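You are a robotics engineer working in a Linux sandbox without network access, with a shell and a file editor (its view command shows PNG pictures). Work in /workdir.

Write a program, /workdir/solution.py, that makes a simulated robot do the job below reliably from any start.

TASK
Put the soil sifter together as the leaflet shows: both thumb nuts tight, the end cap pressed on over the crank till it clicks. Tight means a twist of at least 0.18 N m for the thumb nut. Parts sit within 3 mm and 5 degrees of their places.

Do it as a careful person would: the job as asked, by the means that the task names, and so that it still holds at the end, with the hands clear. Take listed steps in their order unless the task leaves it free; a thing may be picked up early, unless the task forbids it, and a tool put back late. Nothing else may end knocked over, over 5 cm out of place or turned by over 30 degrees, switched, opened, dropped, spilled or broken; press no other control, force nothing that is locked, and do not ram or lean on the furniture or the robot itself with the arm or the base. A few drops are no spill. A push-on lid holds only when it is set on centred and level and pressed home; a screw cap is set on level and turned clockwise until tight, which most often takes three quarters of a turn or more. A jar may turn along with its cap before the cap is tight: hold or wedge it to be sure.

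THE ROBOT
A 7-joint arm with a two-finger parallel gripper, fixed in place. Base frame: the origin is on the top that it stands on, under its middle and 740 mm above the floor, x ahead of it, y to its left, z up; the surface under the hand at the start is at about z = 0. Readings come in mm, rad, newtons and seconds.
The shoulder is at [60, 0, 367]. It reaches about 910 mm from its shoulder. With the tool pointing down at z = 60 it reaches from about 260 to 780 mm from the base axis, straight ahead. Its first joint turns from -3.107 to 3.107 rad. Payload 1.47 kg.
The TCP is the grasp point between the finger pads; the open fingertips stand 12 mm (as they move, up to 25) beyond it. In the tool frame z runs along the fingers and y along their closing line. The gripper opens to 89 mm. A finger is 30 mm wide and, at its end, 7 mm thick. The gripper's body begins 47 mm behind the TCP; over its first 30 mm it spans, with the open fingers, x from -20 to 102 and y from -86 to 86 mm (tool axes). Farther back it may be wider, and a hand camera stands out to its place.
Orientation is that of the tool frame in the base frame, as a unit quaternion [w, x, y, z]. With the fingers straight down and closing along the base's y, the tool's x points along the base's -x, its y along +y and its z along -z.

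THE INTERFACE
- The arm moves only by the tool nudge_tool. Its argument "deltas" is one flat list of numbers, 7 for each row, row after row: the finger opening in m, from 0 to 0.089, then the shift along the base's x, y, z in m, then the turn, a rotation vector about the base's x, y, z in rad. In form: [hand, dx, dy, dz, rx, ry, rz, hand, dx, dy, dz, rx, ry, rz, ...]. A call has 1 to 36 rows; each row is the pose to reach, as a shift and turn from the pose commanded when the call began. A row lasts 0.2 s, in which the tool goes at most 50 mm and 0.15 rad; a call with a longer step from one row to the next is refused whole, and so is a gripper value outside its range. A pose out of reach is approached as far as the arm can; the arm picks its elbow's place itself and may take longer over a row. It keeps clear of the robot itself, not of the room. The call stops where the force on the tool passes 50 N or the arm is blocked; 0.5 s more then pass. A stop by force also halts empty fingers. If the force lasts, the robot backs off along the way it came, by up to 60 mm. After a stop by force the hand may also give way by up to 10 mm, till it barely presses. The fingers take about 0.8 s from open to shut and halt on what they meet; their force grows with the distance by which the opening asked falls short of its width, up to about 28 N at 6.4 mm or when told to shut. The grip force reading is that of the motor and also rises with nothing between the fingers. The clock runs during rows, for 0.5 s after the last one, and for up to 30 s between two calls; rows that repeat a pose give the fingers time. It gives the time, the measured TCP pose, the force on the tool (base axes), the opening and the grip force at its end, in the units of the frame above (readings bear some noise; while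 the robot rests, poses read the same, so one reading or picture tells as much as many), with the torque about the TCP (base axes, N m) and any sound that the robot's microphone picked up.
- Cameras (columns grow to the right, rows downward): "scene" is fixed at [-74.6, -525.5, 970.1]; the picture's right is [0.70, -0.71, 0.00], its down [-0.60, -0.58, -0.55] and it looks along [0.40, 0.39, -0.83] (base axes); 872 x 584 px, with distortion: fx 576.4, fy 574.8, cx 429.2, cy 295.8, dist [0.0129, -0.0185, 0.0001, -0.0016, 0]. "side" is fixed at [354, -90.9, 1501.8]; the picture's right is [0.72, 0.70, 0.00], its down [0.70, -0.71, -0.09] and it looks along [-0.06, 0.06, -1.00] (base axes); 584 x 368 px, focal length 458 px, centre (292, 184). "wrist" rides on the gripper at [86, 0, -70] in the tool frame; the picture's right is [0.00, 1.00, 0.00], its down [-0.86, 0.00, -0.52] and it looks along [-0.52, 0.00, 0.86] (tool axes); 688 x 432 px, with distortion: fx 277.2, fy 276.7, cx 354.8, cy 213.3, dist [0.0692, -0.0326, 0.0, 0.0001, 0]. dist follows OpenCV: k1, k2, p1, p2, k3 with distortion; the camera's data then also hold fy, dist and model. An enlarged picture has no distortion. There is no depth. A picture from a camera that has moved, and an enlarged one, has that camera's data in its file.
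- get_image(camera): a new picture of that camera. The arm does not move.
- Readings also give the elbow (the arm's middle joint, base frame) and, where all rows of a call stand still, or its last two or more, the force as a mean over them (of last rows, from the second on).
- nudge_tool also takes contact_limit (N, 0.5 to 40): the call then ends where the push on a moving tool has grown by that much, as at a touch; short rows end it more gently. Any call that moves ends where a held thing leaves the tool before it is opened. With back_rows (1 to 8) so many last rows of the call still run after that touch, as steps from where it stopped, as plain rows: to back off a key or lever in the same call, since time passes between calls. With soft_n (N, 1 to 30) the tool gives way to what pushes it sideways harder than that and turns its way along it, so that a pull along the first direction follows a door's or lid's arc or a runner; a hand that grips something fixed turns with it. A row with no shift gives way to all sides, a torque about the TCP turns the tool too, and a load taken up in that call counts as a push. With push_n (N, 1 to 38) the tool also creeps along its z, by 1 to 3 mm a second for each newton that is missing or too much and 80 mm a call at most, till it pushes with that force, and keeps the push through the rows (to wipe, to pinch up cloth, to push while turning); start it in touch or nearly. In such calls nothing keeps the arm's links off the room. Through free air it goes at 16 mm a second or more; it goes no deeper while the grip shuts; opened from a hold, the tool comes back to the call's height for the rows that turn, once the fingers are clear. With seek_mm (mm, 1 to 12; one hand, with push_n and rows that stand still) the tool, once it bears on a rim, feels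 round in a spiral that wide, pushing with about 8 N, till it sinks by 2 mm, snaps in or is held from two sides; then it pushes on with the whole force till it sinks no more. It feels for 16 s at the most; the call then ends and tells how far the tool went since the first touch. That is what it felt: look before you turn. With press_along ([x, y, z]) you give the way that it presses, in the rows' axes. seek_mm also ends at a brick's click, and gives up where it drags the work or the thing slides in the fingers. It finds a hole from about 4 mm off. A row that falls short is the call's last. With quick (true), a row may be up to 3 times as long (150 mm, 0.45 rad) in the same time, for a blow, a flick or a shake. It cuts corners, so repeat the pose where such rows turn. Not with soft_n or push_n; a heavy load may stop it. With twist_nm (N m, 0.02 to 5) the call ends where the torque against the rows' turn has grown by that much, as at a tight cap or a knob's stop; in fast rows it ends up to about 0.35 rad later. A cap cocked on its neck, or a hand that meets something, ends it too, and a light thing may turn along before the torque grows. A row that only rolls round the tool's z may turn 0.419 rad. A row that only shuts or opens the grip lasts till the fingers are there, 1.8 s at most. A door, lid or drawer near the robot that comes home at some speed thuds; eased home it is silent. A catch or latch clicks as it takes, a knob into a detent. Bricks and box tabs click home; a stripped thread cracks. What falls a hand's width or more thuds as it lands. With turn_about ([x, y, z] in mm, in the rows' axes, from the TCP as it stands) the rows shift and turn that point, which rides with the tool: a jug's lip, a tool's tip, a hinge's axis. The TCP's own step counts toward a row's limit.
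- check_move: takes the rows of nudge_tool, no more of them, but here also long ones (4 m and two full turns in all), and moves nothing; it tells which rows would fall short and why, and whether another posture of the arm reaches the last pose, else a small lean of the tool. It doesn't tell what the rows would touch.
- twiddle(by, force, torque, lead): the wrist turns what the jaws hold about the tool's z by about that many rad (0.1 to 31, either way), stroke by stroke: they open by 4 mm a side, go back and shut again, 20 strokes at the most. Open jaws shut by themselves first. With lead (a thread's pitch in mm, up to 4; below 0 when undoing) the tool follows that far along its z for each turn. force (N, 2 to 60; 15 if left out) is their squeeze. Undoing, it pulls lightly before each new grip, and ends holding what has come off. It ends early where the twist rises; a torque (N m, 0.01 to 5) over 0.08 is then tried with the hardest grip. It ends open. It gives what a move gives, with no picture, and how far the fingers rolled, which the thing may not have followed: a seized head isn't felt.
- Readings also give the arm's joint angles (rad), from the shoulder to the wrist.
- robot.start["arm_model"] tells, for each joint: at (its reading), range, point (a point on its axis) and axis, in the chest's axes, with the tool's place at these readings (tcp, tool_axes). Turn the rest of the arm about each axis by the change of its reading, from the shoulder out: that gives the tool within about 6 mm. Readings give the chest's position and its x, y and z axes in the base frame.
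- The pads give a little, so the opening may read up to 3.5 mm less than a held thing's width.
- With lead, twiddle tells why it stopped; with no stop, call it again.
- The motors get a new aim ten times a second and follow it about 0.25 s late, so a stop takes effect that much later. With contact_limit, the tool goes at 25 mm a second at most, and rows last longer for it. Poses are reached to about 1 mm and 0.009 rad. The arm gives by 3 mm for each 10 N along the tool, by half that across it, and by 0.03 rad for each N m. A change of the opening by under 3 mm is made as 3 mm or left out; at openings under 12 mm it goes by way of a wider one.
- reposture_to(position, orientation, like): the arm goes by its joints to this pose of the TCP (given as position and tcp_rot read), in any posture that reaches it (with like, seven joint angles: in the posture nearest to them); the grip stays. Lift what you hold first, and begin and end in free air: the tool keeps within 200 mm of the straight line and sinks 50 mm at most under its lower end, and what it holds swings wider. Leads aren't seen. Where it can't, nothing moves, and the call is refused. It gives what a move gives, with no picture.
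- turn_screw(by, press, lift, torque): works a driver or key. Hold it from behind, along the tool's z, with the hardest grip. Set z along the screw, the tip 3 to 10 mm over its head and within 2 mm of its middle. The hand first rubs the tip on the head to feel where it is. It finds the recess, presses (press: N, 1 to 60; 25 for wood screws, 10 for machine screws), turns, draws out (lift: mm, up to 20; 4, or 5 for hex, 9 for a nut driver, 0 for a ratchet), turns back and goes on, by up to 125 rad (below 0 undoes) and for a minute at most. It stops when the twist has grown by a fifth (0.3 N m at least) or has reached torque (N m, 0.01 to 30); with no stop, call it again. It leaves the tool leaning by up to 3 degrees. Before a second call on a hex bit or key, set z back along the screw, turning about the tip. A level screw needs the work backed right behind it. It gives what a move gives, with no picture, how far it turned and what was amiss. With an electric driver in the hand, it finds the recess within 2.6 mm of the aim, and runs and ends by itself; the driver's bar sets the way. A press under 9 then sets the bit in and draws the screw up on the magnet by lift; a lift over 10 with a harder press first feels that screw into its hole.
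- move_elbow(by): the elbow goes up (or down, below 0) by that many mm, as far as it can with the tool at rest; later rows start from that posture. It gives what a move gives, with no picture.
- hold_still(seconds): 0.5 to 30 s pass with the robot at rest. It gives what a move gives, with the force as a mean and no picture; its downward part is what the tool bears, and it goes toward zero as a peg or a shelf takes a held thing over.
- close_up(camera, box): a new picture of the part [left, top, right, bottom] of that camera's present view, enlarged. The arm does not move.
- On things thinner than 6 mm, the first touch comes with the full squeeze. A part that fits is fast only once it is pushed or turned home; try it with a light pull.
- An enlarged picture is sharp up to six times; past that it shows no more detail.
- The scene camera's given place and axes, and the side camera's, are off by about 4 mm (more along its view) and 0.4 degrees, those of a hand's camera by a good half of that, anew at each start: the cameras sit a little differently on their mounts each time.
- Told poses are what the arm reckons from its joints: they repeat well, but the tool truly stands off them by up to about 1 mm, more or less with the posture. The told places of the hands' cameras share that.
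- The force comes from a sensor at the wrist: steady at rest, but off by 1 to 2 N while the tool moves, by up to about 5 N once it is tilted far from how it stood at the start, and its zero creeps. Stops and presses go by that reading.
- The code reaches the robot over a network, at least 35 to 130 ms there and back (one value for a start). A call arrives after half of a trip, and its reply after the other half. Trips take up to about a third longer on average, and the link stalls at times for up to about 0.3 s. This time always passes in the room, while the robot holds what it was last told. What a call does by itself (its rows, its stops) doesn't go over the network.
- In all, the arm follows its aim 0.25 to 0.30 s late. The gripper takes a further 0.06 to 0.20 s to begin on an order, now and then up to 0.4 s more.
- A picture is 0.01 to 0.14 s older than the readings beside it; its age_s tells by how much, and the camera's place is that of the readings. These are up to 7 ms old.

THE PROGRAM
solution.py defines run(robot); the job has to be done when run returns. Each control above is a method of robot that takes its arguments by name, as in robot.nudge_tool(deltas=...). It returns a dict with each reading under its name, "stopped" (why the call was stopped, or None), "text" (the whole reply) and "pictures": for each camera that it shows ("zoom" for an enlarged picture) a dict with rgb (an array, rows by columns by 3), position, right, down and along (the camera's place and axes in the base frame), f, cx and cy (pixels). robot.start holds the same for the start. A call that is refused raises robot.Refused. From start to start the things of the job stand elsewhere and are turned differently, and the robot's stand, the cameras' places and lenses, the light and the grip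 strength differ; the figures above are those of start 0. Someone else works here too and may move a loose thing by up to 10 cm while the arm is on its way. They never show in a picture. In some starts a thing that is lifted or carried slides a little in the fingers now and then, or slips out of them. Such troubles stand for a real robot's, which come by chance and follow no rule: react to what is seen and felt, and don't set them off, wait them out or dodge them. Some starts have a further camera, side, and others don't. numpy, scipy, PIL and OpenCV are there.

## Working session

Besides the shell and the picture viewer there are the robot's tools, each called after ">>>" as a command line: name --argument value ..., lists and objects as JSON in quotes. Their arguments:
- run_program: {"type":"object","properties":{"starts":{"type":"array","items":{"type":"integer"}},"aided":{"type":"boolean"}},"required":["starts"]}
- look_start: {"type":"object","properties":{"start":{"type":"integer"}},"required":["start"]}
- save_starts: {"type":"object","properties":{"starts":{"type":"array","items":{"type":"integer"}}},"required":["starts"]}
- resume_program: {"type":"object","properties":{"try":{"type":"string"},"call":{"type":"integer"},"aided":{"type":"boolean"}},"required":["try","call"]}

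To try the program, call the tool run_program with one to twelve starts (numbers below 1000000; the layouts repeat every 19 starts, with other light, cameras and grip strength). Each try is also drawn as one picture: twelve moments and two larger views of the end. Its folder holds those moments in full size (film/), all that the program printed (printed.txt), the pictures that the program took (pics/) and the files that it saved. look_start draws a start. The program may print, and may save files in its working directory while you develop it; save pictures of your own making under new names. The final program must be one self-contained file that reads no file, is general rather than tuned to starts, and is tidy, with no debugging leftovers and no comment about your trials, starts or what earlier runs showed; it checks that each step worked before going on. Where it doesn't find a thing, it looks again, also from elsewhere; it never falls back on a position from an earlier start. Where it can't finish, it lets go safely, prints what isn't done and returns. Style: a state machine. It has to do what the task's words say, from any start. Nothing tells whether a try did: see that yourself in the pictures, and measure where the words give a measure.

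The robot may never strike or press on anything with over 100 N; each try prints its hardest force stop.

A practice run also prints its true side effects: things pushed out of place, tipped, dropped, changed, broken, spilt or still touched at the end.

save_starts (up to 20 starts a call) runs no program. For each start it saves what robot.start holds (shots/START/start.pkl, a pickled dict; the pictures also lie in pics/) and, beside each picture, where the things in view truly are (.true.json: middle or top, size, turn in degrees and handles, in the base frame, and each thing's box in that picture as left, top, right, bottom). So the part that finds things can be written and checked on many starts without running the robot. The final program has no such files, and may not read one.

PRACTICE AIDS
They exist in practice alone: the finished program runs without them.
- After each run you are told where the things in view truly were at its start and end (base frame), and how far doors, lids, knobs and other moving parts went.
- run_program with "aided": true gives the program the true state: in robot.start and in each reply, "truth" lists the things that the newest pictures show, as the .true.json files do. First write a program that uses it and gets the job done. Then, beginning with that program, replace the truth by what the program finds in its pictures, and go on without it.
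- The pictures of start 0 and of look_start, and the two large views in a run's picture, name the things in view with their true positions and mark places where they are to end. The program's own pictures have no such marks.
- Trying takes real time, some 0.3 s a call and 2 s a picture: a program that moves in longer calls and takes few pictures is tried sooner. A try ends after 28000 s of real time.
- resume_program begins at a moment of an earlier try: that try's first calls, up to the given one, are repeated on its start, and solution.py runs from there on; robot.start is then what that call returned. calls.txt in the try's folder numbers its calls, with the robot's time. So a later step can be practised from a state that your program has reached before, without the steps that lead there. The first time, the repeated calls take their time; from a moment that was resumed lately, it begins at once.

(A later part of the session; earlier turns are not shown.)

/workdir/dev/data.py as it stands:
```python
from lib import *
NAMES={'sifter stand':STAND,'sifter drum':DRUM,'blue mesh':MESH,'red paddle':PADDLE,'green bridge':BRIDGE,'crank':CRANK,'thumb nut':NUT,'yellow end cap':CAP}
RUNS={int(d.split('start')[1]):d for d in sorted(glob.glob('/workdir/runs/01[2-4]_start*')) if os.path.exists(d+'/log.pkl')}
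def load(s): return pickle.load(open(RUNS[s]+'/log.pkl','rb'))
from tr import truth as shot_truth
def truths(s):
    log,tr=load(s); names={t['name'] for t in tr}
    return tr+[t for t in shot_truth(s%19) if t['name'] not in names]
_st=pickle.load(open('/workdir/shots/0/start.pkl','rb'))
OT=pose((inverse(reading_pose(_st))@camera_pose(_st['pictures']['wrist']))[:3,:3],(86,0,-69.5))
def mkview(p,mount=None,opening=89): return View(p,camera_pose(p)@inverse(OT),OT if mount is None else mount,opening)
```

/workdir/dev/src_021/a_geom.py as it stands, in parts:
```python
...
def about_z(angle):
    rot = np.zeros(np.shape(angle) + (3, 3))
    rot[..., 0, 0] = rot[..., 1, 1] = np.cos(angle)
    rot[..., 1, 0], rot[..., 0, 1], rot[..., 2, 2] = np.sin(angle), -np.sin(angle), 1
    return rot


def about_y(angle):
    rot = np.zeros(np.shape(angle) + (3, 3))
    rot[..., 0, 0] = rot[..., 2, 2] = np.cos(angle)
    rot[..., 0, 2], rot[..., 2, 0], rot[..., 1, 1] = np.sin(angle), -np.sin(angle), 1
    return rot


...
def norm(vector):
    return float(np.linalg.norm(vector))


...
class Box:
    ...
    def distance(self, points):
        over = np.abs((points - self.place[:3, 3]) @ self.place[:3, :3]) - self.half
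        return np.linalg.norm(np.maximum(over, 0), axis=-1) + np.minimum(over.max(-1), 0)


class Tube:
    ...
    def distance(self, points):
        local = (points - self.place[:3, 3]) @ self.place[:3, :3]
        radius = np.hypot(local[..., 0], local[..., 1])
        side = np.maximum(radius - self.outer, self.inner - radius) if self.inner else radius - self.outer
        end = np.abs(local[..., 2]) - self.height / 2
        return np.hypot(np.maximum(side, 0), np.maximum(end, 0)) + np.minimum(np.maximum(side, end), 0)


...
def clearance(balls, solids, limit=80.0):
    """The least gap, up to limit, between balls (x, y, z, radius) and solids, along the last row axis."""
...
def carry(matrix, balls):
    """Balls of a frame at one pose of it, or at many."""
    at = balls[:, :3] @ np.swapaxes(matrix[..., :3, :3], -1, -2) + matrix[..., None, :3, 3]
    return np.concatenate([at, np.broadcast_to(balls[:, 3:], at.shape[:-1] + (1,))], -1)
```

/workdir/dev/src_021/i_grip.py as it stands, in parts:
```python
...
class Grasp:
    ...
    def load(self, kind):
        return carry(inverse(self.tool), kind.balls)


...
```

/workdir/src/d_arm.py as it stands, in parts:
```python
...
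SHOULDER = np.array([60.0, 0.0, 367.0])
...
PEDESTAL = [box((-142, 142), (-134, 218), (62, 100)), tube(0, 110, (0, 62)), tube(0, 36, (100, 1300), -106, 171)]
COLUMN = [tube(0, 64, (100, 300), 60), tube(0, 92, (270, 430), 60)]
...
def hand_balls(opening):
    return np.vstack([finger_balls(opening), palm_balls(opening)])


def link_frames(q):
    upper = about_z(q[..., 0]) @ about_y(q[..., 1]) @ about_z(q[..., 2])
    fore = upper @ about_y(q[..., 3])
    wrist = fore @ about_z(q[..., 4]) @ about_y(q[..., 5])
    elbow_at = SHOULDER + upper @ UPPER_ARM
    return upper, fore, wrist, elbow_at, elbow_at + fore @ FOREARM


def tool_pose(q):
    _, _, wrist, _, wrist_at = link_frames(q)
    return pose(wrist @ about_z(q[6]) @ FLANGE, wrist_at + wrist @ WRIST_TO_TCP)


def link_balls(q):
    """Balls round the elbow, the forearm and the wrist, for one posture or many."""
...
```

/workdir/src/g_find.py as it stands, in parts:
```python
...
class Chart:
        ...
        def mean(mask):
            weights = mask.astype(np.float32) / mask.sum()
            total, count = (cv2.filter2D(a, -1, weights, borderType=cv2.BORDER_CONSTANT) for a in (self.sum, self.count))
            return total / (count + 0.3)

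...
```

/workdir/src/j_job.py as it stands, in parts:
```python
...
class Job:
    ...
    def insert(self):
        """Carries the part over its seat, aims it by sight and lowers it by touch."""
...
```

```bash
cd /workdir && cat > dev/t26.py <<'E'
import sys; sys.path.insert(0,'dev')
from t19 import *
np.set_printoptions(precision=2,suppress=True,linewidth=200)
Q,R=pickle.load(open('dev/refuse_all.pkl','rb'))
L=link_balls(Q); g=PEDESTAL[2].distance(L[:,1,:3])-L[:,1,3]
T=np.array([tool_pose(q) for q in Q])
print('high refused',g[R&(T[:,2,3]>500)], 'ok lowest',np.sort(g[~R])[:20])
keep=(T[:,2,3]<500)&(Q[:,5]<0); Q,R,T,L=Q[keep],R[keep],T[keep],L[keep]
upper,fore,wrist,E,W=link_frames(Q)
F={}
for j in range(7): F[f'q{j+1}']=Q[:,j]
for n,P in dict(tcp=T[:,:3,3],E=E,W=W,W2=L[:,6,:3],cam=np.einsum('nij,j->ni',T[:,:3],[93,0,-84,1]),body=np.einsum('nij,j->ni',T[:,:3],[0,0,-120,1])).items():
    for i,a in enumerate('xyz'): F[n+a]=P[:,i]
    F[n+'r']=np.linalg.norm((P-SHOULDER)[:,:2],axis=1); F[n+'d']=np.linalg.norm(P-SHOULDER,axis=1)
    loc=np.einsum('nji,nj->ni',about_z(Q[:,0]),P-SHOULDER)
    for i,a in enumerate('xy'): F[n+'_1'+a]=loc[:,i]
    loc=np.einsum('nji,nj->ni',upper,P-SHOULDER)
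    for i,a in enumerate('xyz'): F[n+'_u'+a]=loc[:,i]
neg=Q[:,4]<0
def auc(f,m): 
    a=f[R&m]; b=f[~R&m]; return (a[:,None]<b[None]).mean()
print(neg.sum(),R.sum())
for n,f in sorted(F.items(),key=lambda kv:-abs(auc(kv[1],neg)-.5))[:12]: print(n,auc(f,neg).round(2),np.percentile(f[R],[0,25,50,75,100]),np.percentile(f[~R&neg],[0,5,25,50,75,95,100]),np.percentile(f[~neg],[0,5,25,50,75,95,100]))
# best tree depth 2
def split(m):
    best=None
    for n,f in F.items():
        o=np.argsort(f[m]); r=R[m][o]; c=np.cumsum(r)[:-1]; k=np.arange(1,len(r)); c2=r.sum()-c; k2=len(r)-k
        gi=c*(1-c/k)+c2*(1-c2/k2); i=gi.argmin()
        if best is None or gi[i]<best[0]: best=(gi[i],n,f[m][o][i:i+2].mean())
    return best
def tree(m,d):
    print('  '*d,R[m].sum(),'of',m.sum())
    if d<4 and 0<R[m].sum()<m.sum():
        _,n,t=split(m); print('  '*d,n,'<',round(t,2)); tree(m&(F[n]<t),d+1); tree(m&(F[n]>=t),d+1)
tree(np.ones(len(R),bool),0)
E
python dev/t26.py 2>&1 | cut -c1-220
```

```text
high refused [-31.93 -28.01 -29.98 -31.93 -31.93 -27.67 -29.81 -31.93] ok lowest [-26.02 -25.53 -24.03 -23.38 -22.28 -21.91 -17.6  -17.49 -12.24 -11.61  -9.13  -9.05  -1.86  -1.07   2.55   2.68   8.11   8.75   8.81   9.5
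446 45
tcp_ux 0.83 [ 71.67  98.95 113.36 143.76 183.38] [ 91.5  109.31 132.59 159.18 185.41 220.28 421.18] [ 86.23 120.15 152.39 188.1  294.38 425.35 555.62]
tcp_1x 0.82 [-87.76 -41.2   15.22  31.75  62.73] [-128.97  -68.7    35.94  131.61  187.17  218.08  302.49] [-516.32 -167.05   33.3    90.71  151.18  229.45  546.52]
cam_1x 0.81 [-144.72  -48.39  -14.02   34.73  108.78] [-225.39 -108.49   26.23  128.01  214.15  278.58  308.4 ] [-482.37 -188.02   -3.9    72.29  135.74  229.8   482.19]
body_1x 0.81 [-50.54  -4.85  27.54  46.76 126.37] [-153.23  -35.42   49.92  136.89  191.63  233.41  274.04] [-451.59 -151.28   28.96   87.03  154.39  220.68  475.33]
E_1x 0.79 [-220.45 -164.08 -132.55  -99.79   23.66] [-210.57 -183.01 -106.68  -50.12   49.95  148.68  206.61] [-227.42 -211.22 -176.51 -122.33  -53.77   39.53   93.11]
E_1y 0.21 [23.8  39.07 42.44 46.43 52.43] [-52.49 -49.71 -23.03   7.89  41.    51.03  52.28] [-52.5  -52.25 -44.67 -33.02 -17.74   7.11  45.65]
q3 0.21 [0.47 0.84 0.94 1.09 1.52] [-2.05 -1.32 -0.45  0.15  0.9   1.37  2.05] [-2.55 -1.62 -1.04 -0.68 -0.34  0.14  1.05]
W2_1y 0.21 [121.31 172.81 201.31 224.63 286.78] [-314.23 -273.17  -86.87   49.47  189.61  259.83  288.06] [-340.02 -321.75 -247.35 -181.73 -101.69   25.93  230.12]
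W_1y 0.22 [130.33 201.14 238.55 275.54 353.94] [-382.48 -332.75 -131.13   45.27  224.76  316.05  355.99] [-403.42 -390.35 -297.65 -210.3  -108.72   47.18  291.05]
q2 0.78 [-1.   -0.69 -0.55 -0.44 -0.06] [-0.91 -0.77 -0.5  -0.3   0.01  0.45  0.83] [-1.03 -0.94 -0.75 -0.54 -0.29  0.    0.22]
Ey 0.22 [  5.05  84.98 120.24 164.81 220.05] [-181.64  -91.53  -40.52   31.77   97.29  181.86  214.18] [-221.16 -184.74 -126.21  -78.67  -30.94   20.44   90.4 ]
W2_1x 0.78 [-73.93  19.67  46.04  63.82 193.62] [-199.72  -23.75   60.15  144.08  196.41  274.33  327.03] [-406.88 -148.21    7.57   84.01  153.76  241.46  400.11]
 45 of 1222
 body_1y < 165.28
   0 of 1022
   45 of 200
   bodyd < 185.6
     19 of 21
     tcp_1x < 62.11
       19 of 19
       0 of 2
     26 of 179
     tcpd < 204.43
       19 of 36
       camr < 271.46
         19 of 27
         0 of 9
       7 of 143
       q2 < -0.93
         2 of 2
         5 of 141
```

```bash
cd /workdir && cat > dev/t26.py <<'E'
import sys; sys.path.insert(0,'dev')
from t19 import *
np.set_printoptions(precision=2,suppress=True,linewidth=200)
Q,R=pickle.load(open('dev/refuse_all.pkl','rb'))
T=np.array([tool_pose(q) for q in Q]); L=link_balls(Q)
keep=(T[:,2,3]<500); Q,R,T,L=Q[keep],R[keep],T[keep],L[keep]
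H=carry(T,hand_balls(60)); B=np.concatenate([H,L[:,5:]],1)
upper=link_frames(Q)[0]
for name,Rm in (('link1',about_z(Q[:,0])),('link2',about_z(Q[:,0])@about_y(Q[:,1]))):
  for bn,BB in (('all',B),('wrist',L[:,5:]),('hand',H)):
    loc=np.einsum('nji,nkj->nki',Rm,BB[...,:3]-SHOULDER); res=[]
    for c in itertools.product(range(-40,41,20),range(0,141,20),range(-60,61,20)):
        g=(np.linalg.norm(loc-c,axis=2)-BB[...,3]).min(1)
        t=np.sort(g[R])[-3]; res.append(((g[~R]<t).sum(),c,round(t,1),round(g[R].max(),1),np.sort(g[~R])[:3].round()))
    res.sort(key=lambda r:r[0]); print(name,bn); [print('  ',r) for r in res[:3]]
E
python dev/t26.py 2>&1 | cut -c1-220
```

```text
link1 all
   (np.int64(31), (-20, 80, 0), np.float64(65.5), np.float64(89.5), array([48., 54., 55.]))
   (np.int64(33), (-40, 20, 0), np.float64(122.6), np.float64(141.7), array([91., 96., 97.]))
   (np.int64(33), (-20, 40, 20), np.float64(101.4), np.float64(108.8), array([84., 89., 89.]))
link1 wrist
   (np.int64(141), (-20, 140, 60), np.float64(111.2), np.float64(147.9), array([ 8., 12., 13.]))
   (np.int64(142), (-40, 140, 60), np.float64(128.1), np.float64(167.5), array([18., 21., 23.]))
   (np.int64(144), (-20, 120, 60), np.float64(121.0), np.float64(152.4), array([22., 24., 25.]))
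link1 hand
   (np.int64(30), (-20, 40, 20), np.float64(101.4), np.float64(108.8), array([89., 89., 90.]))
   (np.int64(31), (-20, 80, 0), np.float64(65.5), np.float64(89.5), array([48., 54., 55.]))
   (np.int64(32), (-40, 20, 0), np.float64(122.6), np.float64(141.7), array([91., 96., 97.]))
link2 all
   (np.int64(21), (-20, 40, 20), np.float64(100.6), np.float64(123.2), array([82., 84., 87.]))
   (np.int64(26), (-20, 20, 20), np.float64(119.6), np.float64(138.4), array([100., 100., 103.]))
   (np.int64(27), (-20, 60, 20), np.float64(84.2), np.float64(109.4), array([65., 70., 72.]))
link2 wrist
   (np.int64(149), (-40, 140, 60), np.float64(158.6), np.float64(171.2), array([33., 33., 34.]))
   (np.int64(149), (0, 140, 60), np.float64(124.9), np.float64(131.9), array([12., 15., 19.]))
   (np.int64(150), (20, 140, 60), np.float64(107.9), np.float64(112.4), array([4., 6., 7.]))
link2 hand
   (np.int64(20), (-20, 40, 20), np.float64(100.6), np.float64(123.2), array([82., 84., 87.]))
   (np.int64(25), (-20, 20, 20), np.float64(119.6), np.float64(138.4), array([100., 100., 103.]))
   (np.int64(26), (-20, 60, 20), np.float64(84.2), np.float64(109.4), array([65., 70., 72.]))
```

```bash
cd /workdir && cat > dev/t26.py <<'E'
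import sys; sys.path.insert(0,'dev')
from t19 import *
np.set_printoptions(precision=2,suppress=True,linewidth=200)
Q,R=pickle.load(open('dev/refuse_all.pkl','rb'))
T=np.array([tool_pose(q) for q in Q]); keep=(T[:,2,3]<500); Q,R,T=Q[keep],R[keep],T[keep]
def feats(Q):
    T=np.array([tool_pose(q) for q in Q]); L=link_balls(Q); H=carry(T,hand_balls(60))
    c=SHOULDER+about_z(Q[:,0])@np.array([-20,60,10.])
    g=lambda B:(np.linalg.norm(B[...,:3]-c[:,None],axis=2)-B[...,3]).min(1)
    body=np.einsum('nij,j->ni',T[:,:3],[0,0,-120,1])
    return np.c_[g(H),g(L[:,5:6]),g(L[:,6:7]),g(L[:,7:8]),np.linalg.norm(body-c,axis=1),np.array([float(clearance(h,PEDESTAL+COLUMN,200)) for h in H])]
F=feats(Q)
print('ok low pct',np.percentile(F[~R],[0,1,5,10],axis=0)); print('refused',np.percentile(F[R],[0,25,50,75,90,100],axis=0))
print(feats(np.array([[-1.01,0.26,1.54,2.83,2.42,-0.39,-1.92],[-1.01,0.26,1.55,2.83,2.4,-0.4,-0.08],[-1.69,0.53,1.86,2.52,2.56,-0.87,-1.82],[-1.4,0.4,1.6,2.8,2.7,-0.5,1.9],[1.6,0.4,-1.65,2.89,-2.15,-0.49,-2.28],[-1.4,-0.6,0.8,2.8,-2.5,-0.9,-0.2],[-1.3,-0.8,0.7,2.7,-2.7,-1.2,1.9],[-0.6,-0.5,0.3,2.6,-3,-1,0.3],[-1,-0.5,0.6,2.7,-2.8,-0.8,1.7]])))
o=np.argsort(-F[R,0]); print(np.c_[Q[R],F[R]][o[:8]])
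m=(~R)&(Q[:,5]<0); o=np.argsort(F[m,0]); print(np.c_[Q[m],F[m]][o[:12]])
E
python dev/t26.py 2>&1 | cut -c1-220
```

```text
ok low pct [[ 68.71 122.15  74.4   79.08 129.24  18.01]
 [ 81.1  150.71 108.59 101.81 143.53  18.83]
 [ 99.05 193.14 158.3  143.84 167.75  24.36]
 [126.09 225.07 194.21 185.7  203.19  30.15]]
refused [[ 57.27 110.39  66.    70.33 114.56  20.48]
 [ 67.9  164.33 125.2  106.28 132.22  24.7 ]
 [ 73.45 188.16 153.17 129.16 141.51  28.05]
 [ 77.08 227.17 194.4  167.57 164.16  31.63]
 [ 81.09 250.87 215.92 188.13 177.29  37.83]
 [ 97.36 257.97 229.59 196.94 184.7   49.21]]
[[119.06 108.15  76.94 105.35 197.89  40.17]
 [119.4  107.84  77.61 105.81 198.08  33.58]
 [132.34 192.46 148.85 144.56 188.27  93.33]
 [ 84.93 114.88  65.33  82.85 167.12   8.39]
 [214.43 207.01 185.24 206.73 282.45  32.02]
 [ 74.53 145.98  96.03  87.52 134.55   6.96]
 [ 57.93 174.81 136.9  110.11 113.2   -5.59]
 [ 67.75 231.04 179.4  162.61 181.31  -9.34]
 [103.79 186.07 127.29 120.96 164.75  32.37]]
[[ -1.34  -1.     0.47   2.63  -2.36  -1.3    1.81  97.36 202.35 171.79 150.88 162.34  33.89]
 [ -1.99  -0.54   1.16   2.34  -2.8   -1.42  -0.    82.75 252.34 222.7  191.85 177.48  36.63]
 [ -1.78  -0.61   0.61   2.66  -2.41  -1.23   0.44  82.34 194.84 160.95 140.15 153.1   30.62]
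 [ -1.21  -0.55   1.09   2.66  -2.66  -0.95   2.45  82.08 170.04 119.8  106.97 141.66  29.4 ]
 [ -1.95  -0.64   0.93   2.38  -2.7   -1.5    0.33  81.3  250.64 227.14 194.89 177.01  28.04]
 [ -1.14  -0.61   1.3    2.31  -2.7   -1.47   0.95  80.76 252.83 226.65 196.76 184.48  49.21]
 [ -1.25  -0.6    1.52   2.33  -2.95  -1.26   1.09  79.79 244.05 204.06 177.84 175.09  45.12]
 [ -2.26  -0.62   0.79   2.83  -2.34  -0.97   2.49  79.69 137.94  94.75  86.35 133.87  26.39]]
[[ -1.01  -0.51   1.74   2.4   -2.86  -1.23   1.17  68.71 222.16 183.19 158.31 160.18  22.66]
 [ -2.13  -0.55   0.87   2.82  -2.43  -0.89   1.64  71.38 137.13  88.6   82.61 135.18  18.59]
 [ -2.17  -0.28   1.37   2.56  -2.58  -1.31   1.33  73.02 187.76 158.92 132.99 135.02  36.61]
 [ -0.78  -0.3    1.22   2.76  -2.36  -1.09   2.64  74.57 138.61 102.85  90.28 129.24  35.37]
 [ -1.24  -0.85   1.1    2.68  -2.28  -1.43   1.94  75.05 158.68 138.89 119.19 137.6   43.59]
 [ -1.25  -0.6    0.73   2.39  -2.85  -1.19   0.06  75.59 257.72 213.35 189.94 192.57  23.96]
 [ -1.02  -0.46   1.66   2.46  -2.75  -1.19   1.09  75.68 209.15 169.93 147.75 156.76  23.83]
 [ -0.16  -0.45   0.97   2.86  -2.27  -0.89   1.92  75.73 123.1   80.11  79.08 140.35  23.68]
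 [ -1.4   -0.72   1.08   2.35  -2.71  -1.57   1.57  76.58 248.88 229.95 196.72 176.34  41.89]
 [ -1.37  -0.78   0.99   2.59  -2.51  -1.27   2.08  76.6  189.79 157.1  134.18 143.18  41.69]
 [ -1.5   -0.77   0.68   2.63  -2.4   -1.39   1.95  77.76 194.15 169.19 144.01 146.61  31.41]
 [ -1.51  -0.77   0.58   2.74  -2.32  -1.25   1.81  78.63 172.49 142.09 122.56 140.78  31.2 ]]
```

```bash
cd /workdir && for s in 81 87; do echo == $s; awk '/INSERT crank/{p=1} p' runs/025_start$s/log.txt | grep -v "REFUSED\|guess\|fit stand" | grep "TRUTH\|STRAI\|fit drum\|sits\|SETB\|felt" | cut -c1-260; done; for s in 57 58 71 73 78 79 85 91 94; do echo == $s; grep TRUTH runs/025_start$s/log.txt | cut -c1-230; done
```

```text
== 81
[1323.3 #803]   felt down: off [ 0.2  0.3 -0.2]
[1326.8 #806]   felt down: off [0.8 0.  0.7]
[1337.5 #816]   TRUTH stand [276, -92, 68] y89 t0 drum [276, -91, 84] y-152 t0 paddle [278, -92, 122] y-91 t4 crank [309, -93, 158] y-1 t7 cap [340, -356, 17] y-81 t0 drum [-0.7  0.1]
[1337.5 #816]   sits [0.8 2.4 0.6] tilt 6.8
[1374.2 #840]   felt down: off [-0.   0.5 -0.7]
[1377.9 #843]   felt down: off [ 0.2 -0.1  1. ]
[1387.0 #853]   TRUTH stand [276, -92, 68] y89 t0 drum [276, -91, 84] y-152 t0 paddle [278, -92, 122] y-91 t3 crank [309, -93, 159] y-1 t7 cap [280, -92, 165] y-34 t3 drum [-0.7  0.1]
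[1387.0 #853]   sits [0.1 3.3 0.1] tilt 2.6
[1410.4 #873]   TRUTH stand [276, -92, 68] y89 t0 drum [276, -91, 84] y-152 t0 paddle [278, -92, 122] y-91 t3 crank [309, -93, 159] y-1 t6 cap [280, -92, 164] y-34 t3 drum [-0.7  0.1]
[1410.4 #873]   sits [-0.2  3.3  0.2] tilt 3.0
[1410.4 #873] STRAIGHTEN end cap q [-0.2 -0.8 -0.2  2.9 -0.2  1.1 -0.2] real 2401
[1411.6 #875]   fit drum v141 score 0.77 moved [-0.4  0.6  0.1] at [276.1 -90.8  84.6] yaw -31.2 tilt 0.3 | err [0.1 0.2 0.6] true yaw -152.0 tilt 0
[1426.0 #883]   TRUTH stand [276, -92, 68] y89 t0 drum [276, -91, 84] y-152 t0 paddle [278, -92, 122] y-91 t3 crank [309, -93, 159] y-1 t6 cap [280, -92, 164] y-34 t3 drum [-1.   0.6]
[1431.5 #890]   TRUTH stand [276, -92, 68] y89 t0 drum [277, -91, 84] y-152 t0 paddle [278, -92, 122] y-89 t3 crank [309, -92, 159] y1 t5 cap [280, -92, 164] y-31 t3 drum [-1.   0.6]
[1431.5 #890]   sits [0.1 3.1 0.3] tilt 2.9
[1431.5 #890] STRAIGHTEN end cap q [-0.2 -0.8 -0.2  2.9 -0.2  1.1 -1.1] real 2430
[1432.7 #892]   fit drum v144 score 0.75 moved [-0.  -0.1 -0.1] at [276.  -90.9  84.2] yaw -31.5 tilt 0.2 | err [-1.   0.1  0.2] true yaw -152.0 tilt 0
[1446.3 #900]   TRUTH stand [276, -92, 68] y89 t0 drum [277, -91, 84] y-152 t0 paddle [278, -92, 122] y-89 t3 crank [309, -92, 159] y1 t5 cap [280, -92, 164] y-31 t3 drum [-1.   0.5]
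[1451.7 #907]   TRUTH stand [276, -92, 68] y89 t0 drum [277, -92, 84] y-152 t0 paddle [278, -92, 122] y-87 t3 crank [309, -91, 159] y3 t5 cap [280, -92, 164] y-29 t3 drum [-1.   0.5]
[1451.7 #907]   sits [-0.1  3.   0.4] tilt 2.9
[1451.7 #907] STRAIGHTEN end cap q [-0.2 -0.8 -0.2  2.9 -0.2  1.1 -1.1] real 2461
[1453.0 #909]   fit drum v147 score 0.77 moved [ 0.4  0.3 -0.1] at [276.1 -91.3  84. ] yaw -31.6 tilt 0.3 | err [-0.9  0.7 -0. ] true yaw -152.0 tilt 0
[1466.4 #917]   TRUTH stand [276, -92, 68] y89 t0 drum [277, -92, 84] y-152 t0 paddle [278, -92, 122] y-87 t3 crank [309, -91, 159] y3 t5 cap [280, -92, 164] y-29 t3 drum [-0.6  0.8]
[1471.9 #924]   TRUTH stand [276, -92, 68] y89 t0 drum [277, -92, 84] y-152 t0 paddle [278, -92, 122] y-86 t3 crank [309, -90, 159] y4 t6 cap [280, -92, 164] y-28 t3 drum [-0.6  0.8]
[1471.9 #924]   sits [-0.1  3.3  0.5] tilt 3.1
[1471.9 #924] STRAIGHTEN end cap q [-0.2 -0.8 -0.2  2.9 -0.2  1.1 -1.2] real 2487
[1473.1 #926]   fit drum v150 score 0.73 moved [ 0.2  0.2 -0. ] at [275.9 -91.4  84. ] yaw -31.5 tilt 0.6 | err [-1.1  0.6  0. ] true yaw -152.0 tilt 0
[1473.1 #926]   TRUTH stand [276, -92, 68] y89 t0 drum [277, -92, 84] y-152 t0 paddle [278, -92, 122] y-86 t3 crank [309, -90, 159] y4 t6 cap [280, -92, 164] y-28 t3 drum [-0.4  1. ]
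== 87
[1060.1 #606]   felt down: off [-0.   0.4  0.7]
[1063.5 #609]   felt down: off [-0.3 -0.6  1.9]
[1073.0 #619]   TRUTH stand [360, -212, 68] y-96 t0 drum [360, -212, 84] y144 t0 paddle [359, -212, 121] y84 t2 crank [329, -209, 159] y174 t6 cap [313, -547, 17] y177 t0 drum [1. 1.]
[1073.0 #619]   sits [-0.   1.1  1. ] tilt 5.0
[1106.5 #643]   felt down: off [ 1.  -0.3  0.1]
[1110.0 #646]   felt down: off [ 0.4 -0.3  0.6]
[1118.9 #656]   TRUTH stand [360, -212, 68] y-96 t0 drum [360, -212, 84] y144 t0 paddle [359, -212, 121] y84 t2 crank [329, -209, 159] y174 t6 cap [358, -212, 165] y-119 t2 drum [1. 1.]
[1118.9 #656]   sits [1.1 1.7 0.1] tilt 2.0
[1142.3 #676]   TRUTH stand [360, -212, 68] y-96 t0 drum [360, -212, 84] y144 t0 paddle [359, -212, 121] y84 t2 crank [329, -209, 159] y174 t5 cap [358, -212, 164] y-119 t2 drum [1. 1.]
[1142.3 #676]   sits [0.8 1.8 0.2] tilt 1.9
[1142.3 #676] STRAIGHTEN end cap q [-0.9 -0.3  0.2  2.5  0.1  0.9  1. ] real 2104
[1143.5 #678]   fit drum v117 score 0.74 moved [-0.9 -0.3  0.3] at [ 359.2 -211.8   84.2] yaw -96.4 tilt 0.7 | err [-0.8  0.2  0.2] true yaw 144.0 tilt 0
[1156.8 #686]   TRUTH stand [360, -212, 68] y-96 t0 drum [360, -212, 84] y144 t0 paddle [359, -212, 121] y84 t2 crank [329, -209, 159] y174 t5 cap [358, -212, 164] y-119 t2 drum [0.1 0.7]
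[1162.0 #693]   TRUTH stand [360, -212, 68] y-96 t0 drum [360, -212, 84] y144 t0 paddle [359, -212, 121] y85 t2 crank [329, -210, 159] y174 t5 cap [358, -212, 164] y-119 t2 drum [0.1 0.7]
[1162.0 #693]   sits [0.2 2.2 0.3] tilt 2.0
[1162.0 #693] STRAIGHTEN end cap q [-0.5 -0.2 -0.1  2.5 -0.   0.9  1. ] real 2127
[1163.2 #695]   fit drum v120 score 0.72 moved [-0.3 -0.1  0.2] at [ 359.3 -211.9   84.4] yaw -96.6 tilt 0.3 | err [-0.7  0.1  0.4] true yaw 144.0 tilt 0
[1176.5 #703]   TRUTH stand [360, -212, 68] y-96 t0 drum [360, -212, 84] y144 t0 paddle [359, -212, 121] y85 t2 crank [329, -210, 159] y174 t5 cap [358, -212, 164] y-119 t2 drum [-0.2  0.6]
[1181.7 #710]   TRUTH stand [360, -212, 68] y-96 t0 drum [360, -212, 84] y144 t0 paddle [359, -212, 121] y83 t2 crank [329, -209, 159] y173 t5 cap [358, -212, 164] y-120 t2 drum [-0.2  0.6]
[1181.7 #710]   sits [0.4 1.9 0.4] tilt 2.0
[1181.7 #710] STRAIGHTEN end cap q [-0.7 -0.2  0.1  2.5  0.   0.9  1.2] real 2151
[1182.9 #712]   fit drum v123 score 0.76 moved [ 0.2  0.2 -0. ] at [ 359.1 -212.1   84.4] yaw -96.5 tilt 0.6 | err [-0.9 -0.1  0.4] true yaw 144.0 tilt 0
[1196.2 #720]   TRUTH stand [360, -212, 68] y-96 t0 drum [360, -212, 84] y144 t0 paddle [359, -212, 121] y83 t2 crank [329, -209, 159] y173 t5 cap [358, -212, 164] y-120 t2 drum [-0.   0.8]
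[1201.4 #727]   TRUTH stand [360, -212, 68] y-96 t0 drum [360, -212, 84] y144 t0 paddle [359, -212, 121] y83 t2 crank [329, -209, 159] y173 t5 cap [358, -212, 164] y-120 t2 drum [-0.   0.8]
[1201.4 #727]   sits [-0.1  2.   0.5] tilt 2.0
[1201.4 #727] STRAIGHTEN end cap q [-0.9 -0.2  0.2  2.5  0.1  0.9  1. ] real 2175
[1202.6 #729]   fit drum v126 score 0.77 moved [-0.5 -0.3 -0.1] at [ 359.3 -212.2   84.6] yaw -96.8 tilt 0.2 | err [-0.7 -0.2  0.6] true yaw 144.0 tilt 0
[1216.7 #737]   TRUTH stand [360, -212, 68] y-96 t0 drum [360, -212, 84] y144 t0 paddle [359, -212, 121] y83 t2 crank [329, -209, 159] y173 t5 cap [358, -212, 164] y-120 t2 drum [-0.5  0.5]
[1221.9 #744]   TRUTH stand [360, -212, 68] y-96 t0 drum [360, -212, 84] y144 t0 paddle [359, -212, 121] y83 t2 crank [329, -208, 159] y173 t5 cap [358, -212, 164] y-120 t2 drum [-0.5  0.5]
[1221.9 #744]   sits [0.2 2.  0.5] tilt 2.1
[1221.9 #744] STRAIGHTEN end cap q [-0.9 -0.2  0.3  2.5  0.1  0.9  1.4] real 2203
[1223.1 #746]   fit drum v129 score 0.78 moved [ 0.2  0.5 -0.2] at [ 359.1 -212.1   84.5] yaw -96.6 tilt 0.5 | err [-0.9 -0.1  0.5] true yaw 144.0 tilt 0
[1223.1 #746]   TRUTH stand [360, -212, 68] y-96 t0 drum [360, -212, 84] y144 t0 paddle [359, -212, 121] y83 t2 crank [329, -208, 159] y173 t5 cap [358, -212, 164] y-120 t2 drum [-0.3  1. ]
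== 57
[ 939.6 #533]   TRUTH stand [327, 7, 68] y16 t0 drum [327, 6, 84] y-105 t0 paddle [327, 7, 121] y-164 t1 crank [335, -22, 159] y-74 t4 cap [285, -349, 17] y48 t0 drum [-0.   0.4]
[ 984.1 #567]   TRUTH stand [327, 7, 68] y16 t0 drum [327, 6, 84] y-105 t0 paddle [327, 7, 121] y-164 t1 crank [335, -22, 159] y-74 t4 cap [327, 6, 165] y-128 t1 drum [-0.   0.4]
[1011.4 #590]   TRUTH stand [327, 7, 68] y16 t0 drum [327, 6, 84] y-105 t0 paddle [327, 7, 121] y-164 t0 crank [335, -21, 160] y-73 t3 cap [327, 7, 163] y-128 t0 drum [-0.   0.4]
[1012.6 #592]   TRUTH stand [327, 7, 68] y16 t0 drum [327, 6, 84] y-105 t0 paddle [327, 7, 121] y-164 t0 crank [335, -21, 160] y-73 t3 cap [327, 7, 163] y-128 t0 drum [0.  0.3]
== 58
[ 931.8 #520]   TRUTH stand [326, -117, 68] y-24 t0 drum [326, -118, 84] y-144 t0 paddle [326, -118, 121] y-24 t0 crank [314, -145, 159] y-114 t4 cap [315, -538, 17] y144 t0 drum [-0.6  0.6]
[ 982.9 #558]   TRUTH stand [326, -117, 68] y-24 t0 drum [326, -118, 84] y-144 t0 paddle [326, -118, 121] y-24 t1 crank [314, -145, 159] y-114 t4 cap [326, -119, 165] y-143 t1 drum [-0.6  0.6]
[1007.3 #578]   TRUTH stand [326, -117, 68] y-24 t0 drum [326, -118, 84] y-144 t0 paddle [327, -118, 121] y-24 t0 crank [315, -145, 160] y-114 t3 cap [326, -118, 163] y-143 t0 drum [-0.6  0.6]
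[1008.6 #580]   TRUTH stand [326, -117, 68] y-24 t0 drum [326, -118, 84] y-144 t0 paddle [327, -118, 121] y-24 t0 crank [315, -145, 160] y-114 t3 cap [326, -118, 163] y-143 t0 drum [-0.9 -0.3]
== 71
[1476.0 #785]   TRUTH stand [324, 78, 68] y75 t0 drum [323, 78, 84] y134 t0 paddle [323, 79, 121] y-104 t1 crank [294, 86, 159] y166 t4 cap [458, -396, 10] y-2 t90 drum [-0.5  1.2]
[1576.6 #857]   TRUTH stand [324, 78, 68] y75 t0 drum [323, 78, 84] y134 t0 paddle [323, 79, 121] y-104 t1 crank [294, 86, 159] y166 t4 cap [323, 80, 165] y173 t1 drum [-0.5  1.2]
[1602.5 #879]   TRUTH stand [324, 78, 68] y75 t0 drum [323, 78, 84] y134 t0 paddle [323, 79, 121] y-104 t1 crank [294, 86, 160] y166 t3 cap [323, 79, 163] y173 t1 drum [-0.5  1.2]
[1603.8 #881]   TRUTH stand [324, 78, 68] y75 t0 drum [323, 78, 84] y134 t0 paddle [323, 79, 121] y-104 t1 crank [294, 86, 160] y166 t3 cap [323, 79, 163] y173 t1 drum [-0.3  1.1]
== 73
[ 924.0 #536]   TRUTH stand [311, -314, 68] y-163 t0 drum [311, -314, 84] y-43 t0 paddle [311, -313, 121] y16 t2 crank [303, -284, 159] y106 t6 cap [340, -572, 17] y174 t0 drum [0.1 0.6]
[ 975.4 #576]   TRUTH stand [311, -314, 68] y-163 t0 drum [311, -314, 84] y-43 t0 paddle [311, -313, 121] y16 t2 crank [303, -284, 159] y106 t6 cap [310, -311, 165] y119 t2 drum [0.1 0.6]
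[1002.4 #599]   TRUTH stand [311, -314, 68] y-163 t0 drum [311, -314, 84] y-43 t0 paddle [311, -313, 121] y16 t2 crank [303, -284, 159] y106 t5 cap [310, -312, 164] y119 t2 drum [0.1 0.6]
[1018.8 #609]   TRUTH stand [311, -314, 68] y-163 t0 drum [311, -314, 84] y-43 t0 paddle [311, -313, 121] y16 t2 crank [303, -284, 159] y106 t5 cap [310, -312, 164] y119 t2 drum [0.3 0.3]
[1024.0 #616]   TRUTH stand [311, -314, 68] y-163 t0 drum [311, -313, 84] y-43 t0 paddle [311, -313, 121] y15 t1 crank [303, -284, 160] y105 t4 cap [311, -312, 163] y118 t1 drum [0.3 0.3]
[1025.2 #618]   TRUTH stand [311, -314, 68] y-163 t0 drum [311, -313, 84] y-43 t0 paddle [311, -313, 121] y15 t1 crank [303, -284, 160] y105 t4 cap [311, -312, 163] y118 t1 drum [-0.6  1. ]
== 78
[ 895.5 #494]   TRUTH stand [289, 89, 68] y81 t0 drum [289, 90, 84] y-99 t0 paddle [289, 90, 121] y-100 t2 crank [259, 95, 159] y170 t5 cap [447, -239, 17] y102 t0 drum [1.3 0.3]
[ 939.9 #528]   TRUTH stand [289, 89, 68] y81 t0 drum [289, 90, 84] y-99 t0 paddle [289, 90, 121] y-100 t2 crank [259, 95, 159] y170 t5 cap [287, 91, 165] y122 t2 drum [1.3 0.3]
[ 966.7 #550]   TRUTH stand [289, 89, 68] y81 t0 drum [289, 90, 84] y-99 t0 paddle [289, 90, 121] y-100 t2 crank [259, 95, 159] y170 t5 cap [287, 90, 164] y122 t2 drum [1.3 0.3]
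[ 982.9 #560]   TRUTH stand [289, 89, 68] y81 t0 drum [289, 90, 84] y-99 t0 paddle [289, 90, 121] y-100 t2 crank [259, 95, 159] y170 t5 cap [287, 90, 164] y122 t2 drum [ 1.1 -0.3]
[ 988.4 #567]   TRUTH stand [289, 89, 68] y81 t0 drum [289, 90, 84] y-99 t0 paddle [289, 90, 121] y-99 t2 crank [259, 95, 160] y170 t4 cap [288, 91, 164] y123 t2 drum [ 1.1 -0.3]
[1004.5 #577]   TRUTH stand [289, 89, 68] y81 t0 drum [289, 90, 84] y-99 t0 paddle [289, 90, 121] y-99 t2 crank [259, 95, 160] y170 t4 cap [288, 91, 164] y123 t2 drum [-0.2  0. ]
[1010.2 #584]   TRUTH stand [289, 89, 68] y81 t0 drum [288, 90, 84] y-99 t0 paddle [289, 90, 121] y-97 t1 crank [259, 93, 160] y173 t4 cap [288, 90, 163] y125 t1 drum [-0.2  0. ]
[1011.5 #586]   TRUTH stand [289, 89, 68] y81 t0 drum [288, 90, 84] y-99 t0 paddle [289, 90, 121] y-97 t1 crank [259, 93, 160] y173 t4 cap [288, 90, 163] y125 t1 drum [0.1 0.5]
== 79
[ 905.3 #538]   TRUTH stand [431, 38, 68] y-142 t0 drum [431, 37, 84] y98 t0 paddle [431, 38, 121] y38 t2 crank [413, 62, 159] y128 t5 cap [707, -205, 17] y-138 t0 drum [-0.4 -0. ]
[ 957.4 #579]   TRUTH stand [431, 38, 68] y-142 t0 drum [431, 37, 84] y98 t0 paddle [431, 38, 121] y38 t2 crank [413, 62, 159] y128 t5 cap [431, 39, 165] y122 t2 drum [-0.4 -0. ]
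[ 982.7 #601]   TRUTH stand [431, 38, 68] y-142 t0 drum [431, 37, 84] y98 t0 paddle [431, 38, 121] y38 t1 crank [413, 62, 160] y128 t4 cap [431, 39, 163] y122 t1 drum [-0.4 -0. ]
[ 983.8 #603]   TRUTH stand [431, 38, 68] y-142 t0 drum [431, 37, 84] y98 t0 paddle [431, 38, 121] y38 t1 crank [413, 62, 160] y128 t4 cap [431, 39, 163] y122 t1 drum [-0.3 -0.1]
== 85
[ 815.8 #509]   TRUTH stand [341, 80, 68] y158 t0 drum [342, 81, 84] y157 t0 paddle [341, 81, 121] y158 t1 crank [353, 109, 159] y68 t5 cap [298, -221, 17] y-142 t0 drum [-0.2  0.1]
[ 858.3 #543]   TRUTH stand [341, 80, 68] y158 t0 drum [342, 81, 84] y157 t0 paddle [341, 81, 121] y158 t2 crank [352, 109, 159] y68 t5 cap [342, 82, 165] y-168 t2 drum [-0.2  0.1]
[ 881.0 #563]   TRUTH stand [341, 80, 68] y158 t0 drum [342, 81, 84] y157 t0 paddle [341, 81, 121] y158 t1 crank [352, 109, 159] y68 t4 cap [342, 82, 163] y-168 t1 drum [-0.2  0.1]
[ 895.4 #573]   TRUTH stand [341, 80, 68] y158 t0 drum [342, 81, 84] y157 t0 paddle [341, 81, 121] y158 t1 crank [352, 109, 159] y68 t4 cap [342, 82, 163] y-168 t1 drum [-0.5 -0.4]
[ 900.4 #580]   TRUTH stand [341, 80, 68] y158 t0 drum [342, 81, 84] y157 t0 paddle [341, 81, 121] y158 t1 crank [352, 109, 159] y68 t4 cap [342, 82, 163] y-168 t1 drum [-0.5 -0.4]
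[ 915.3 #590]   TRUTH stand [341, 80, 68] y158 t0 drum [342, 81, 84] y157 t0 paddle [341, 81, 121] y158 t1 crank [352, 109, 159] y68 t4 cap [342, 82, 163] y-168 t1 drum [0.2 0.5]
[ 920.3 #597]   TRUTH stand [341, 80, 68] y158 t0 drum [342, 81, 84] y157 t0 paddle [341, 81, 121] y158 t1 crank [352, 109, 160] y68 t4 cap [342, 82, 163] y-168 t1 drum [0.2 0.5]
[ 921.5 #599]   TRUTH stand [341, 80, 68] y158 t0 drum [342, 81, 84] y157 t0 paddle [341, 81, 121] y158 t1 crank [352, 109, 160] y68 t4 cap [342, 82, 163] y-168 t1 drum [0.9 1.1]
== 91
[ 896.7 #557]   TRUTH stand [326, -184, 68] y-93 t0 drum [325, -185, 84] y27 t0 paddle [325, -185, 121] y-93 t1 crank [296, -184, 159] y177 t4 cap [397, -616, 17] y143 t0 drum [-0.1  0.6]
[ 946.0 #598]   TRUTH stand [326, -184, 68] y-93 t0 drum [325, -185, 84] y27 t0 paddle [326, -185, 121] y-93 t1 crank [296, -183, 159] y177 t4 cap [325, -185, 165] y100 t1 drum [-0.1  0.6]
[ 970.8 #620]   TRUTH stand [326, -184, 68] y-93 t0 drum [325, -185, 84] y27 t0 paddle [325, -185, 121] y-92 t1 crank [296, -183, 160] y178 t3 cap [325, -185, 163] y100 t1 drum [-0.1  0.6]
[ 971.9 #622]   TRUTH stand [326, -184, 68] y-93 t0 drum [325, -185, 84] y27 t0 paddle [325, -185, 121] y-92 t1 crank [296, -183, 160] y178 t3 cap [325, -185, 163] y100 t1 drum [-0.1  1.2]
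== 94
[1098.5 #636]   TRUTH stand [314, -59, 68] y-16 t0 drum [315, -58, 84] y165 t0 paddle [315, -58, 121] y164 t1 crank [323, -30, 159] y74 t4 cap [351, -367, 17] y9 t0 drum [-0.4  0.8]
[1140.3 #670]   TRUTH stand [314, -59, 68] y-16 t0 drum [315, -58, 84] y165 t0 paddle [315, -58, 121] y164 t0 crank [323, -30, 160] y74 t4 cap [315, -58, 165] y116 t0 drum [-0.4  0.8]
[1167.6 #693]   TRUTH stand [314, -59, 68] y-16 t0 drum [315, -58, 84] y165 t0 paddle [315, -58, 121] y164 t0 crank [323, -30, 160] y73 t3 cap [315, -58, 163] y116 t0 drum [-0.4  0.8]
[1168.8 #695]   TRUTH stand [314, -59, 68] y-16 t0 drum [315, -58, 84] y165 t0 paddle [315, -58, 121] y164 t0 crank [323, -30, 160] y73 t3 cap [315, -58, 163] y116 t0 drum [0.3 1.2]
```

```bash
cd /workdir && for s in 81 87 73 78; do echo == $s; awk '/STRAIGHTEN/{p=1} p' runs/025_start$s/log.txt | grep "nudge\|STRAI" | cut -c1-220; done; awk '/INSERT mesh/{p=1} /PICK bridge/{p=0} p' runs/025_start81/log.txt | grep -v "guess\|REFUSED" | cut -c1-200 | head -120
```

```text
== 81
[1410.4 #873] STRAIGHTEN end cap q [-0.2 -0.8 -0.2  2.9 -0.2  1.1 -0.2] real 2401
[1431.5 #890] STRAIGHTEN end cap q [-0.2 -0.8 -0.2  2.9 -0.2  1.1 -1.1] real 2430
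[1451.7 #907] STRAIGHTEN end cap q [-0.2 -0.8 -0.2  2.9 -0.2  1.1 -1.1] real 2461
[1471.9 #924] STRAIGHTEN end cap q [-0.2 -0.8 -0.2  2.9 -0.2  1.1 -1.2] real 2487
== 87
[1142.3 #676] STRAIGHTEN end cap q [-0.9 -0.3  0.2  2.5  0.1  0.9  1. ] real 2104
[1162.0 #693] STRAIGHTEN end cap q [-0.5 -0.2 -0.1  2.5 -0.   0.9  1. ] real 2127
[1181.7 #710] STRAIGHTEN end cap q [-0.7 -0.2  0.1  2.5  0.   0.9  1.2] real 2151
[1201.4 #727] STRAIGHTEN end cap q [-0.9 -0.2  0.2  2.5  0.1  0.9  1. ] real 2175
[1221.9 #744] STRAIGHTEN end cap q [-0.9 -0.2  0.3  2.5  0.1  0.9  1.4] real 2203
== 73
[1002.4 #599] STRAIGHTEN end cap q [-1.3 -0.2  0.4  2.4  0.1  0.9  0.3] real 1920
[1024.0 #616] STRAIGHTEN end cap q [-1.3 -0.1  0.4  2.4  0.1  0.9  1.7] real 1956
== 78
[ 966.7 #550] STRAIGHTEN end cap q [ 0.4 -0.8  0.   2.9  0.   1.   0.5] real 1998
[ 988.4 #567] STRAIGHTEN end cap q [ 0.2 -0.8  0.2  2.9  0.2  1.   1.3] real 2033
[1010.2 #584] STRAIGHTEN end cap q [ 0.2 -0.7  0.2  2.9  0.1  1.   2.2] real 2062
[ 297.5 #162] INSERT mesh q [ 0.8  0.4 -0.1  2.3  0.1  0.5  0. ] real 534
[ 308.5 #169]   held v34 score 0.85/0.85 slid [ 0.1 -0.3 -0.1] [-0.  -0.1  0.5] at [275.1 -91.2 196.7] yaw 73.8 tilt 0.1 | err [-0.9 -0.2  0.7] true yaw -90.0 tilt 0
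[ 309.8 #171]   fit stand v35 score 0.69/0.71/0.70 n1 moved [-1.4 -1.   0.3] at [274.5 -92.3  68. ] yaw -91.1 tilt 0.2 | err [-1.5 -0.3 -0. ] true yaw 89.0 tilt 0
[ 309.8 #171]   fit drum v36 score 0.57 moved [-0.4  0.5 -0.2] at [275.4 -91.2  84. ] yaw -31.1 tilt 0.5 | err [-1.6 -0.2  0. ] true yaw -151.0 tilt 0
[ 313.2 #174]   held v37 score 0.84/0.84 slid [ 0. -0.  0.] [0.  0.  0.2] at [275.4 -91.6 162.4] yaw 73.6 tilt 0.1 | err [-1.6 -0.6  0.4] true yaw -90.0 tilt 0
[ 313.2 #174]   fit stand v38 score 0.66/0.66/0.65 n2 moved [ 0.1 -0.1 -0.4] at [274.6 -92.3  67.6] yaw -91.1 tilt 0.2 | err [-1.4 -0.3 -0.4] true yaw 89.0 tilt 0
[ 313.2 #174]   fit drum v39 score 0.58 moved [ 0.1 -0.3  0.1] at [275.3 -91.3  83.7] yaw -31.0 tilt 0.6 | err [-1.7 -0.3 -0.3] true yaw -151.0 tilt 0
[ 319.6 #177]      SHORT t: 319.6
position: [276.6, -91.9, 155.3]
tcp_rot: [0.002, 0.503, 0.864, -0.001]
ft_force: [-0.1, 0.2, -0.5]
wrist_torque: [-0.03, -0.03, 0.0]
opening: 24.0
grasp_force: 28.0
joint angles: [-2.367, 1.8
[ 320.8 #179]   held v40 score 0.87/0.87 slid [-0. -0.  0.] [-0.   0.   0.3] at [275.3 -91.4 134.5] yaw 73.9 tilt 0.4 | err [-1.7 -0.4  0.5] true yaw -89.0 tilt 0
[ 325.3 #183]      SHORT t: 325.3
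position: [275.6, -90.2, 158.8]
tcp_rot: [0.003, 0.5, 0.866, 0.0]
ft_force: [-0.1, 0.0, -1.0]
wrist_torque: [0.01, -0.04, 0.0]
opening: 24.0
grasp_force: 28.5
joint angles: [-2.361, 1.857, 1.
[ 330.2 #187]      SHORT t: 330.2
position: [277.3, -93.2, 152.5]
tcp_rot: [0.004, 0.505, 0.863, 0.001]
ft_force: [-0.2, 0.1, -0.6]
wrist_torque: [0.0, -0.05, 0.01]
opening: 24.0
grasp_force: 27.6
joint angles: [-2.391, 1.747
[ 334.6 #191]      SHORT t: 334.6
position: [276.2, -91.4, 154.9]
tcp_rot: [0.001, 0.497, 0.868, 0.0]
ft_force: [-0.1, 0.2, -0.8]
wrist_torque: [-0.01, -0.04, 0.0]
opening: 24.0
grasp_force: 28.0
joint angles: [-2.368, 1.847,
[ 338.8 #195]      SHORT t: 338.8
position: [276.6, -92.0, 155.3]
tcp_rot: [0.002, 0.512, 0.859, 0.002]
ft_force: [-0.3, 0.2, -0.7]
wrist_torque: [-0.02, -0.06, 0.01]
opening: 24.0
grasp_force: 28.1
joint angles: [-2.382, 1.7
[ 339.9 #197]   held v41 score 0.87/0.87 slid [-0. -0.  0.] [-0.   0.   0.1] at [275.3 -91.6 134.3] yaw 72.6 tilt 0.0 | err [-1.7 -0.6  0.3] true yaw -90.0 tilt 0
[ 345.1 #201]      SHORT t: 345.1
position: [278.0, -91.1, 145.4]
tcp_rot: [0.002, 0.502, 0.865, 0.001]
ft_force: [-0.2, 0.2, -0.7]
wrist_torque: [-0.01, -0.05, 0.0]
opening: 24.0
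grasp_force: 28.0
joint angles: [-2.389, 1.76
[ 350.1 #205]      SHORT t: 350.1
position: [278.3, -91.4, 141.2]
tcp_rot: [-0.001, 0.502, 0.865, 0.0]
ft_force: [0.0, 0.0, -0.4]
wrist_torque: [0.01, -0.02, 0.0]
opening: 24.0
grasp_force: 27.6
joint angles: [-2.374, 1.906, 
[ 352.0 #207]      SHORT t: 352.0
position: [278.5, -91.4, 144.0]
tcp_rot: [-0.001, 0.502, 0.865, 0.0]
ft_force: [-0.3, -0.1, -0.5]
wrist_torque: [0.03, -0.07, 0.01]
opening: 24.0
grasp_force: 28.1
joint angles: [-2.37, 1.878
[ 353.1 #208]      SHORT t: 353.1
position: [278.5, -91.4, 144.0]
tcp_rot: [-0.001, 0.502, 0.865, 0.0]
ft_force: [-0.1, -0.1, -0.5]
wrist_torque: [0.03, -0.04, 0.01]
opening: 24.0
grasp_force: 27.8
joint angles: [-2.37, 1.878
[ 354.4 #209]      SHORT t: 354.4
position: [278.3, -91.1, 141.9]
tcp_rot: [0.0, 0.502, 0.865, 0.0]
ft_force: [-0.2, 0.1, -0.5]
wrist_torque: [-0.01, -0.05, 0.01]
opening: 24.0
grasp_force: 27.9
joint angles: [-2.372, 1.908, 
[ 358.5 #213]      SHORT t: 358.5
position: [278.2, -93.4, 144.9]
tcp_rot: [-0.001, 0.502, 0.865, 0.0]
ft_force: [0.1, 0.1, -0.8]
wrist_torque: [0.0, 0.0, 0.01]
opening: 24.0
grasp_force: 28.0
joint angles: [-2.374, 1.874, 1.
[ 359.6 #215]   held v42 score 0.87/0.87 slid [ 0. -0.  0.] [-0.1  0.1 -0.1] at [276.8 -92.6 123.8] yaw 74.1 tilt 0.4 | err [-1.2  0.4 -0.2] true yaw -89.0 tilt 0
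[ 364.0 #219]      SHORT t: 364.0
position: [278.0, -92.9, 145.5]
tcp_rot: [0.0, 0.502, 0.865, 0.001]
ft_force: [-0.2, 0.1, -0.7]
wrist_torque: [-0.01, -0.04, 0.0]
opening: 24.0
grasp_force: 28.9
joint angles: [-2.375, 1.876,
[ 368.2 #223]      SHORT t: 368.2
position: [277.8, -92.9, 147.7]
tcp_rot: [-0.001, 0.502, 0.865, 0.0]
ft_force: [-0.3, 0.2, -0.6]
wrist_torque: [-0.03, -0.06, 0.01]
opening: 24.0
grasp_force: 28.2
joint angles: [-2.374, 1.84
[ 372.4 #227]      SHORT t: 372.4
position: [277.6, -93.2, 148.2]
tcp_rot: [0.002, 0.502, 0.865, -0.002]
ft_force: [0.0, -0.1, -0.7]
wrist_torque: [0.01, -0.02, 0.01]
opening: 24.0
```

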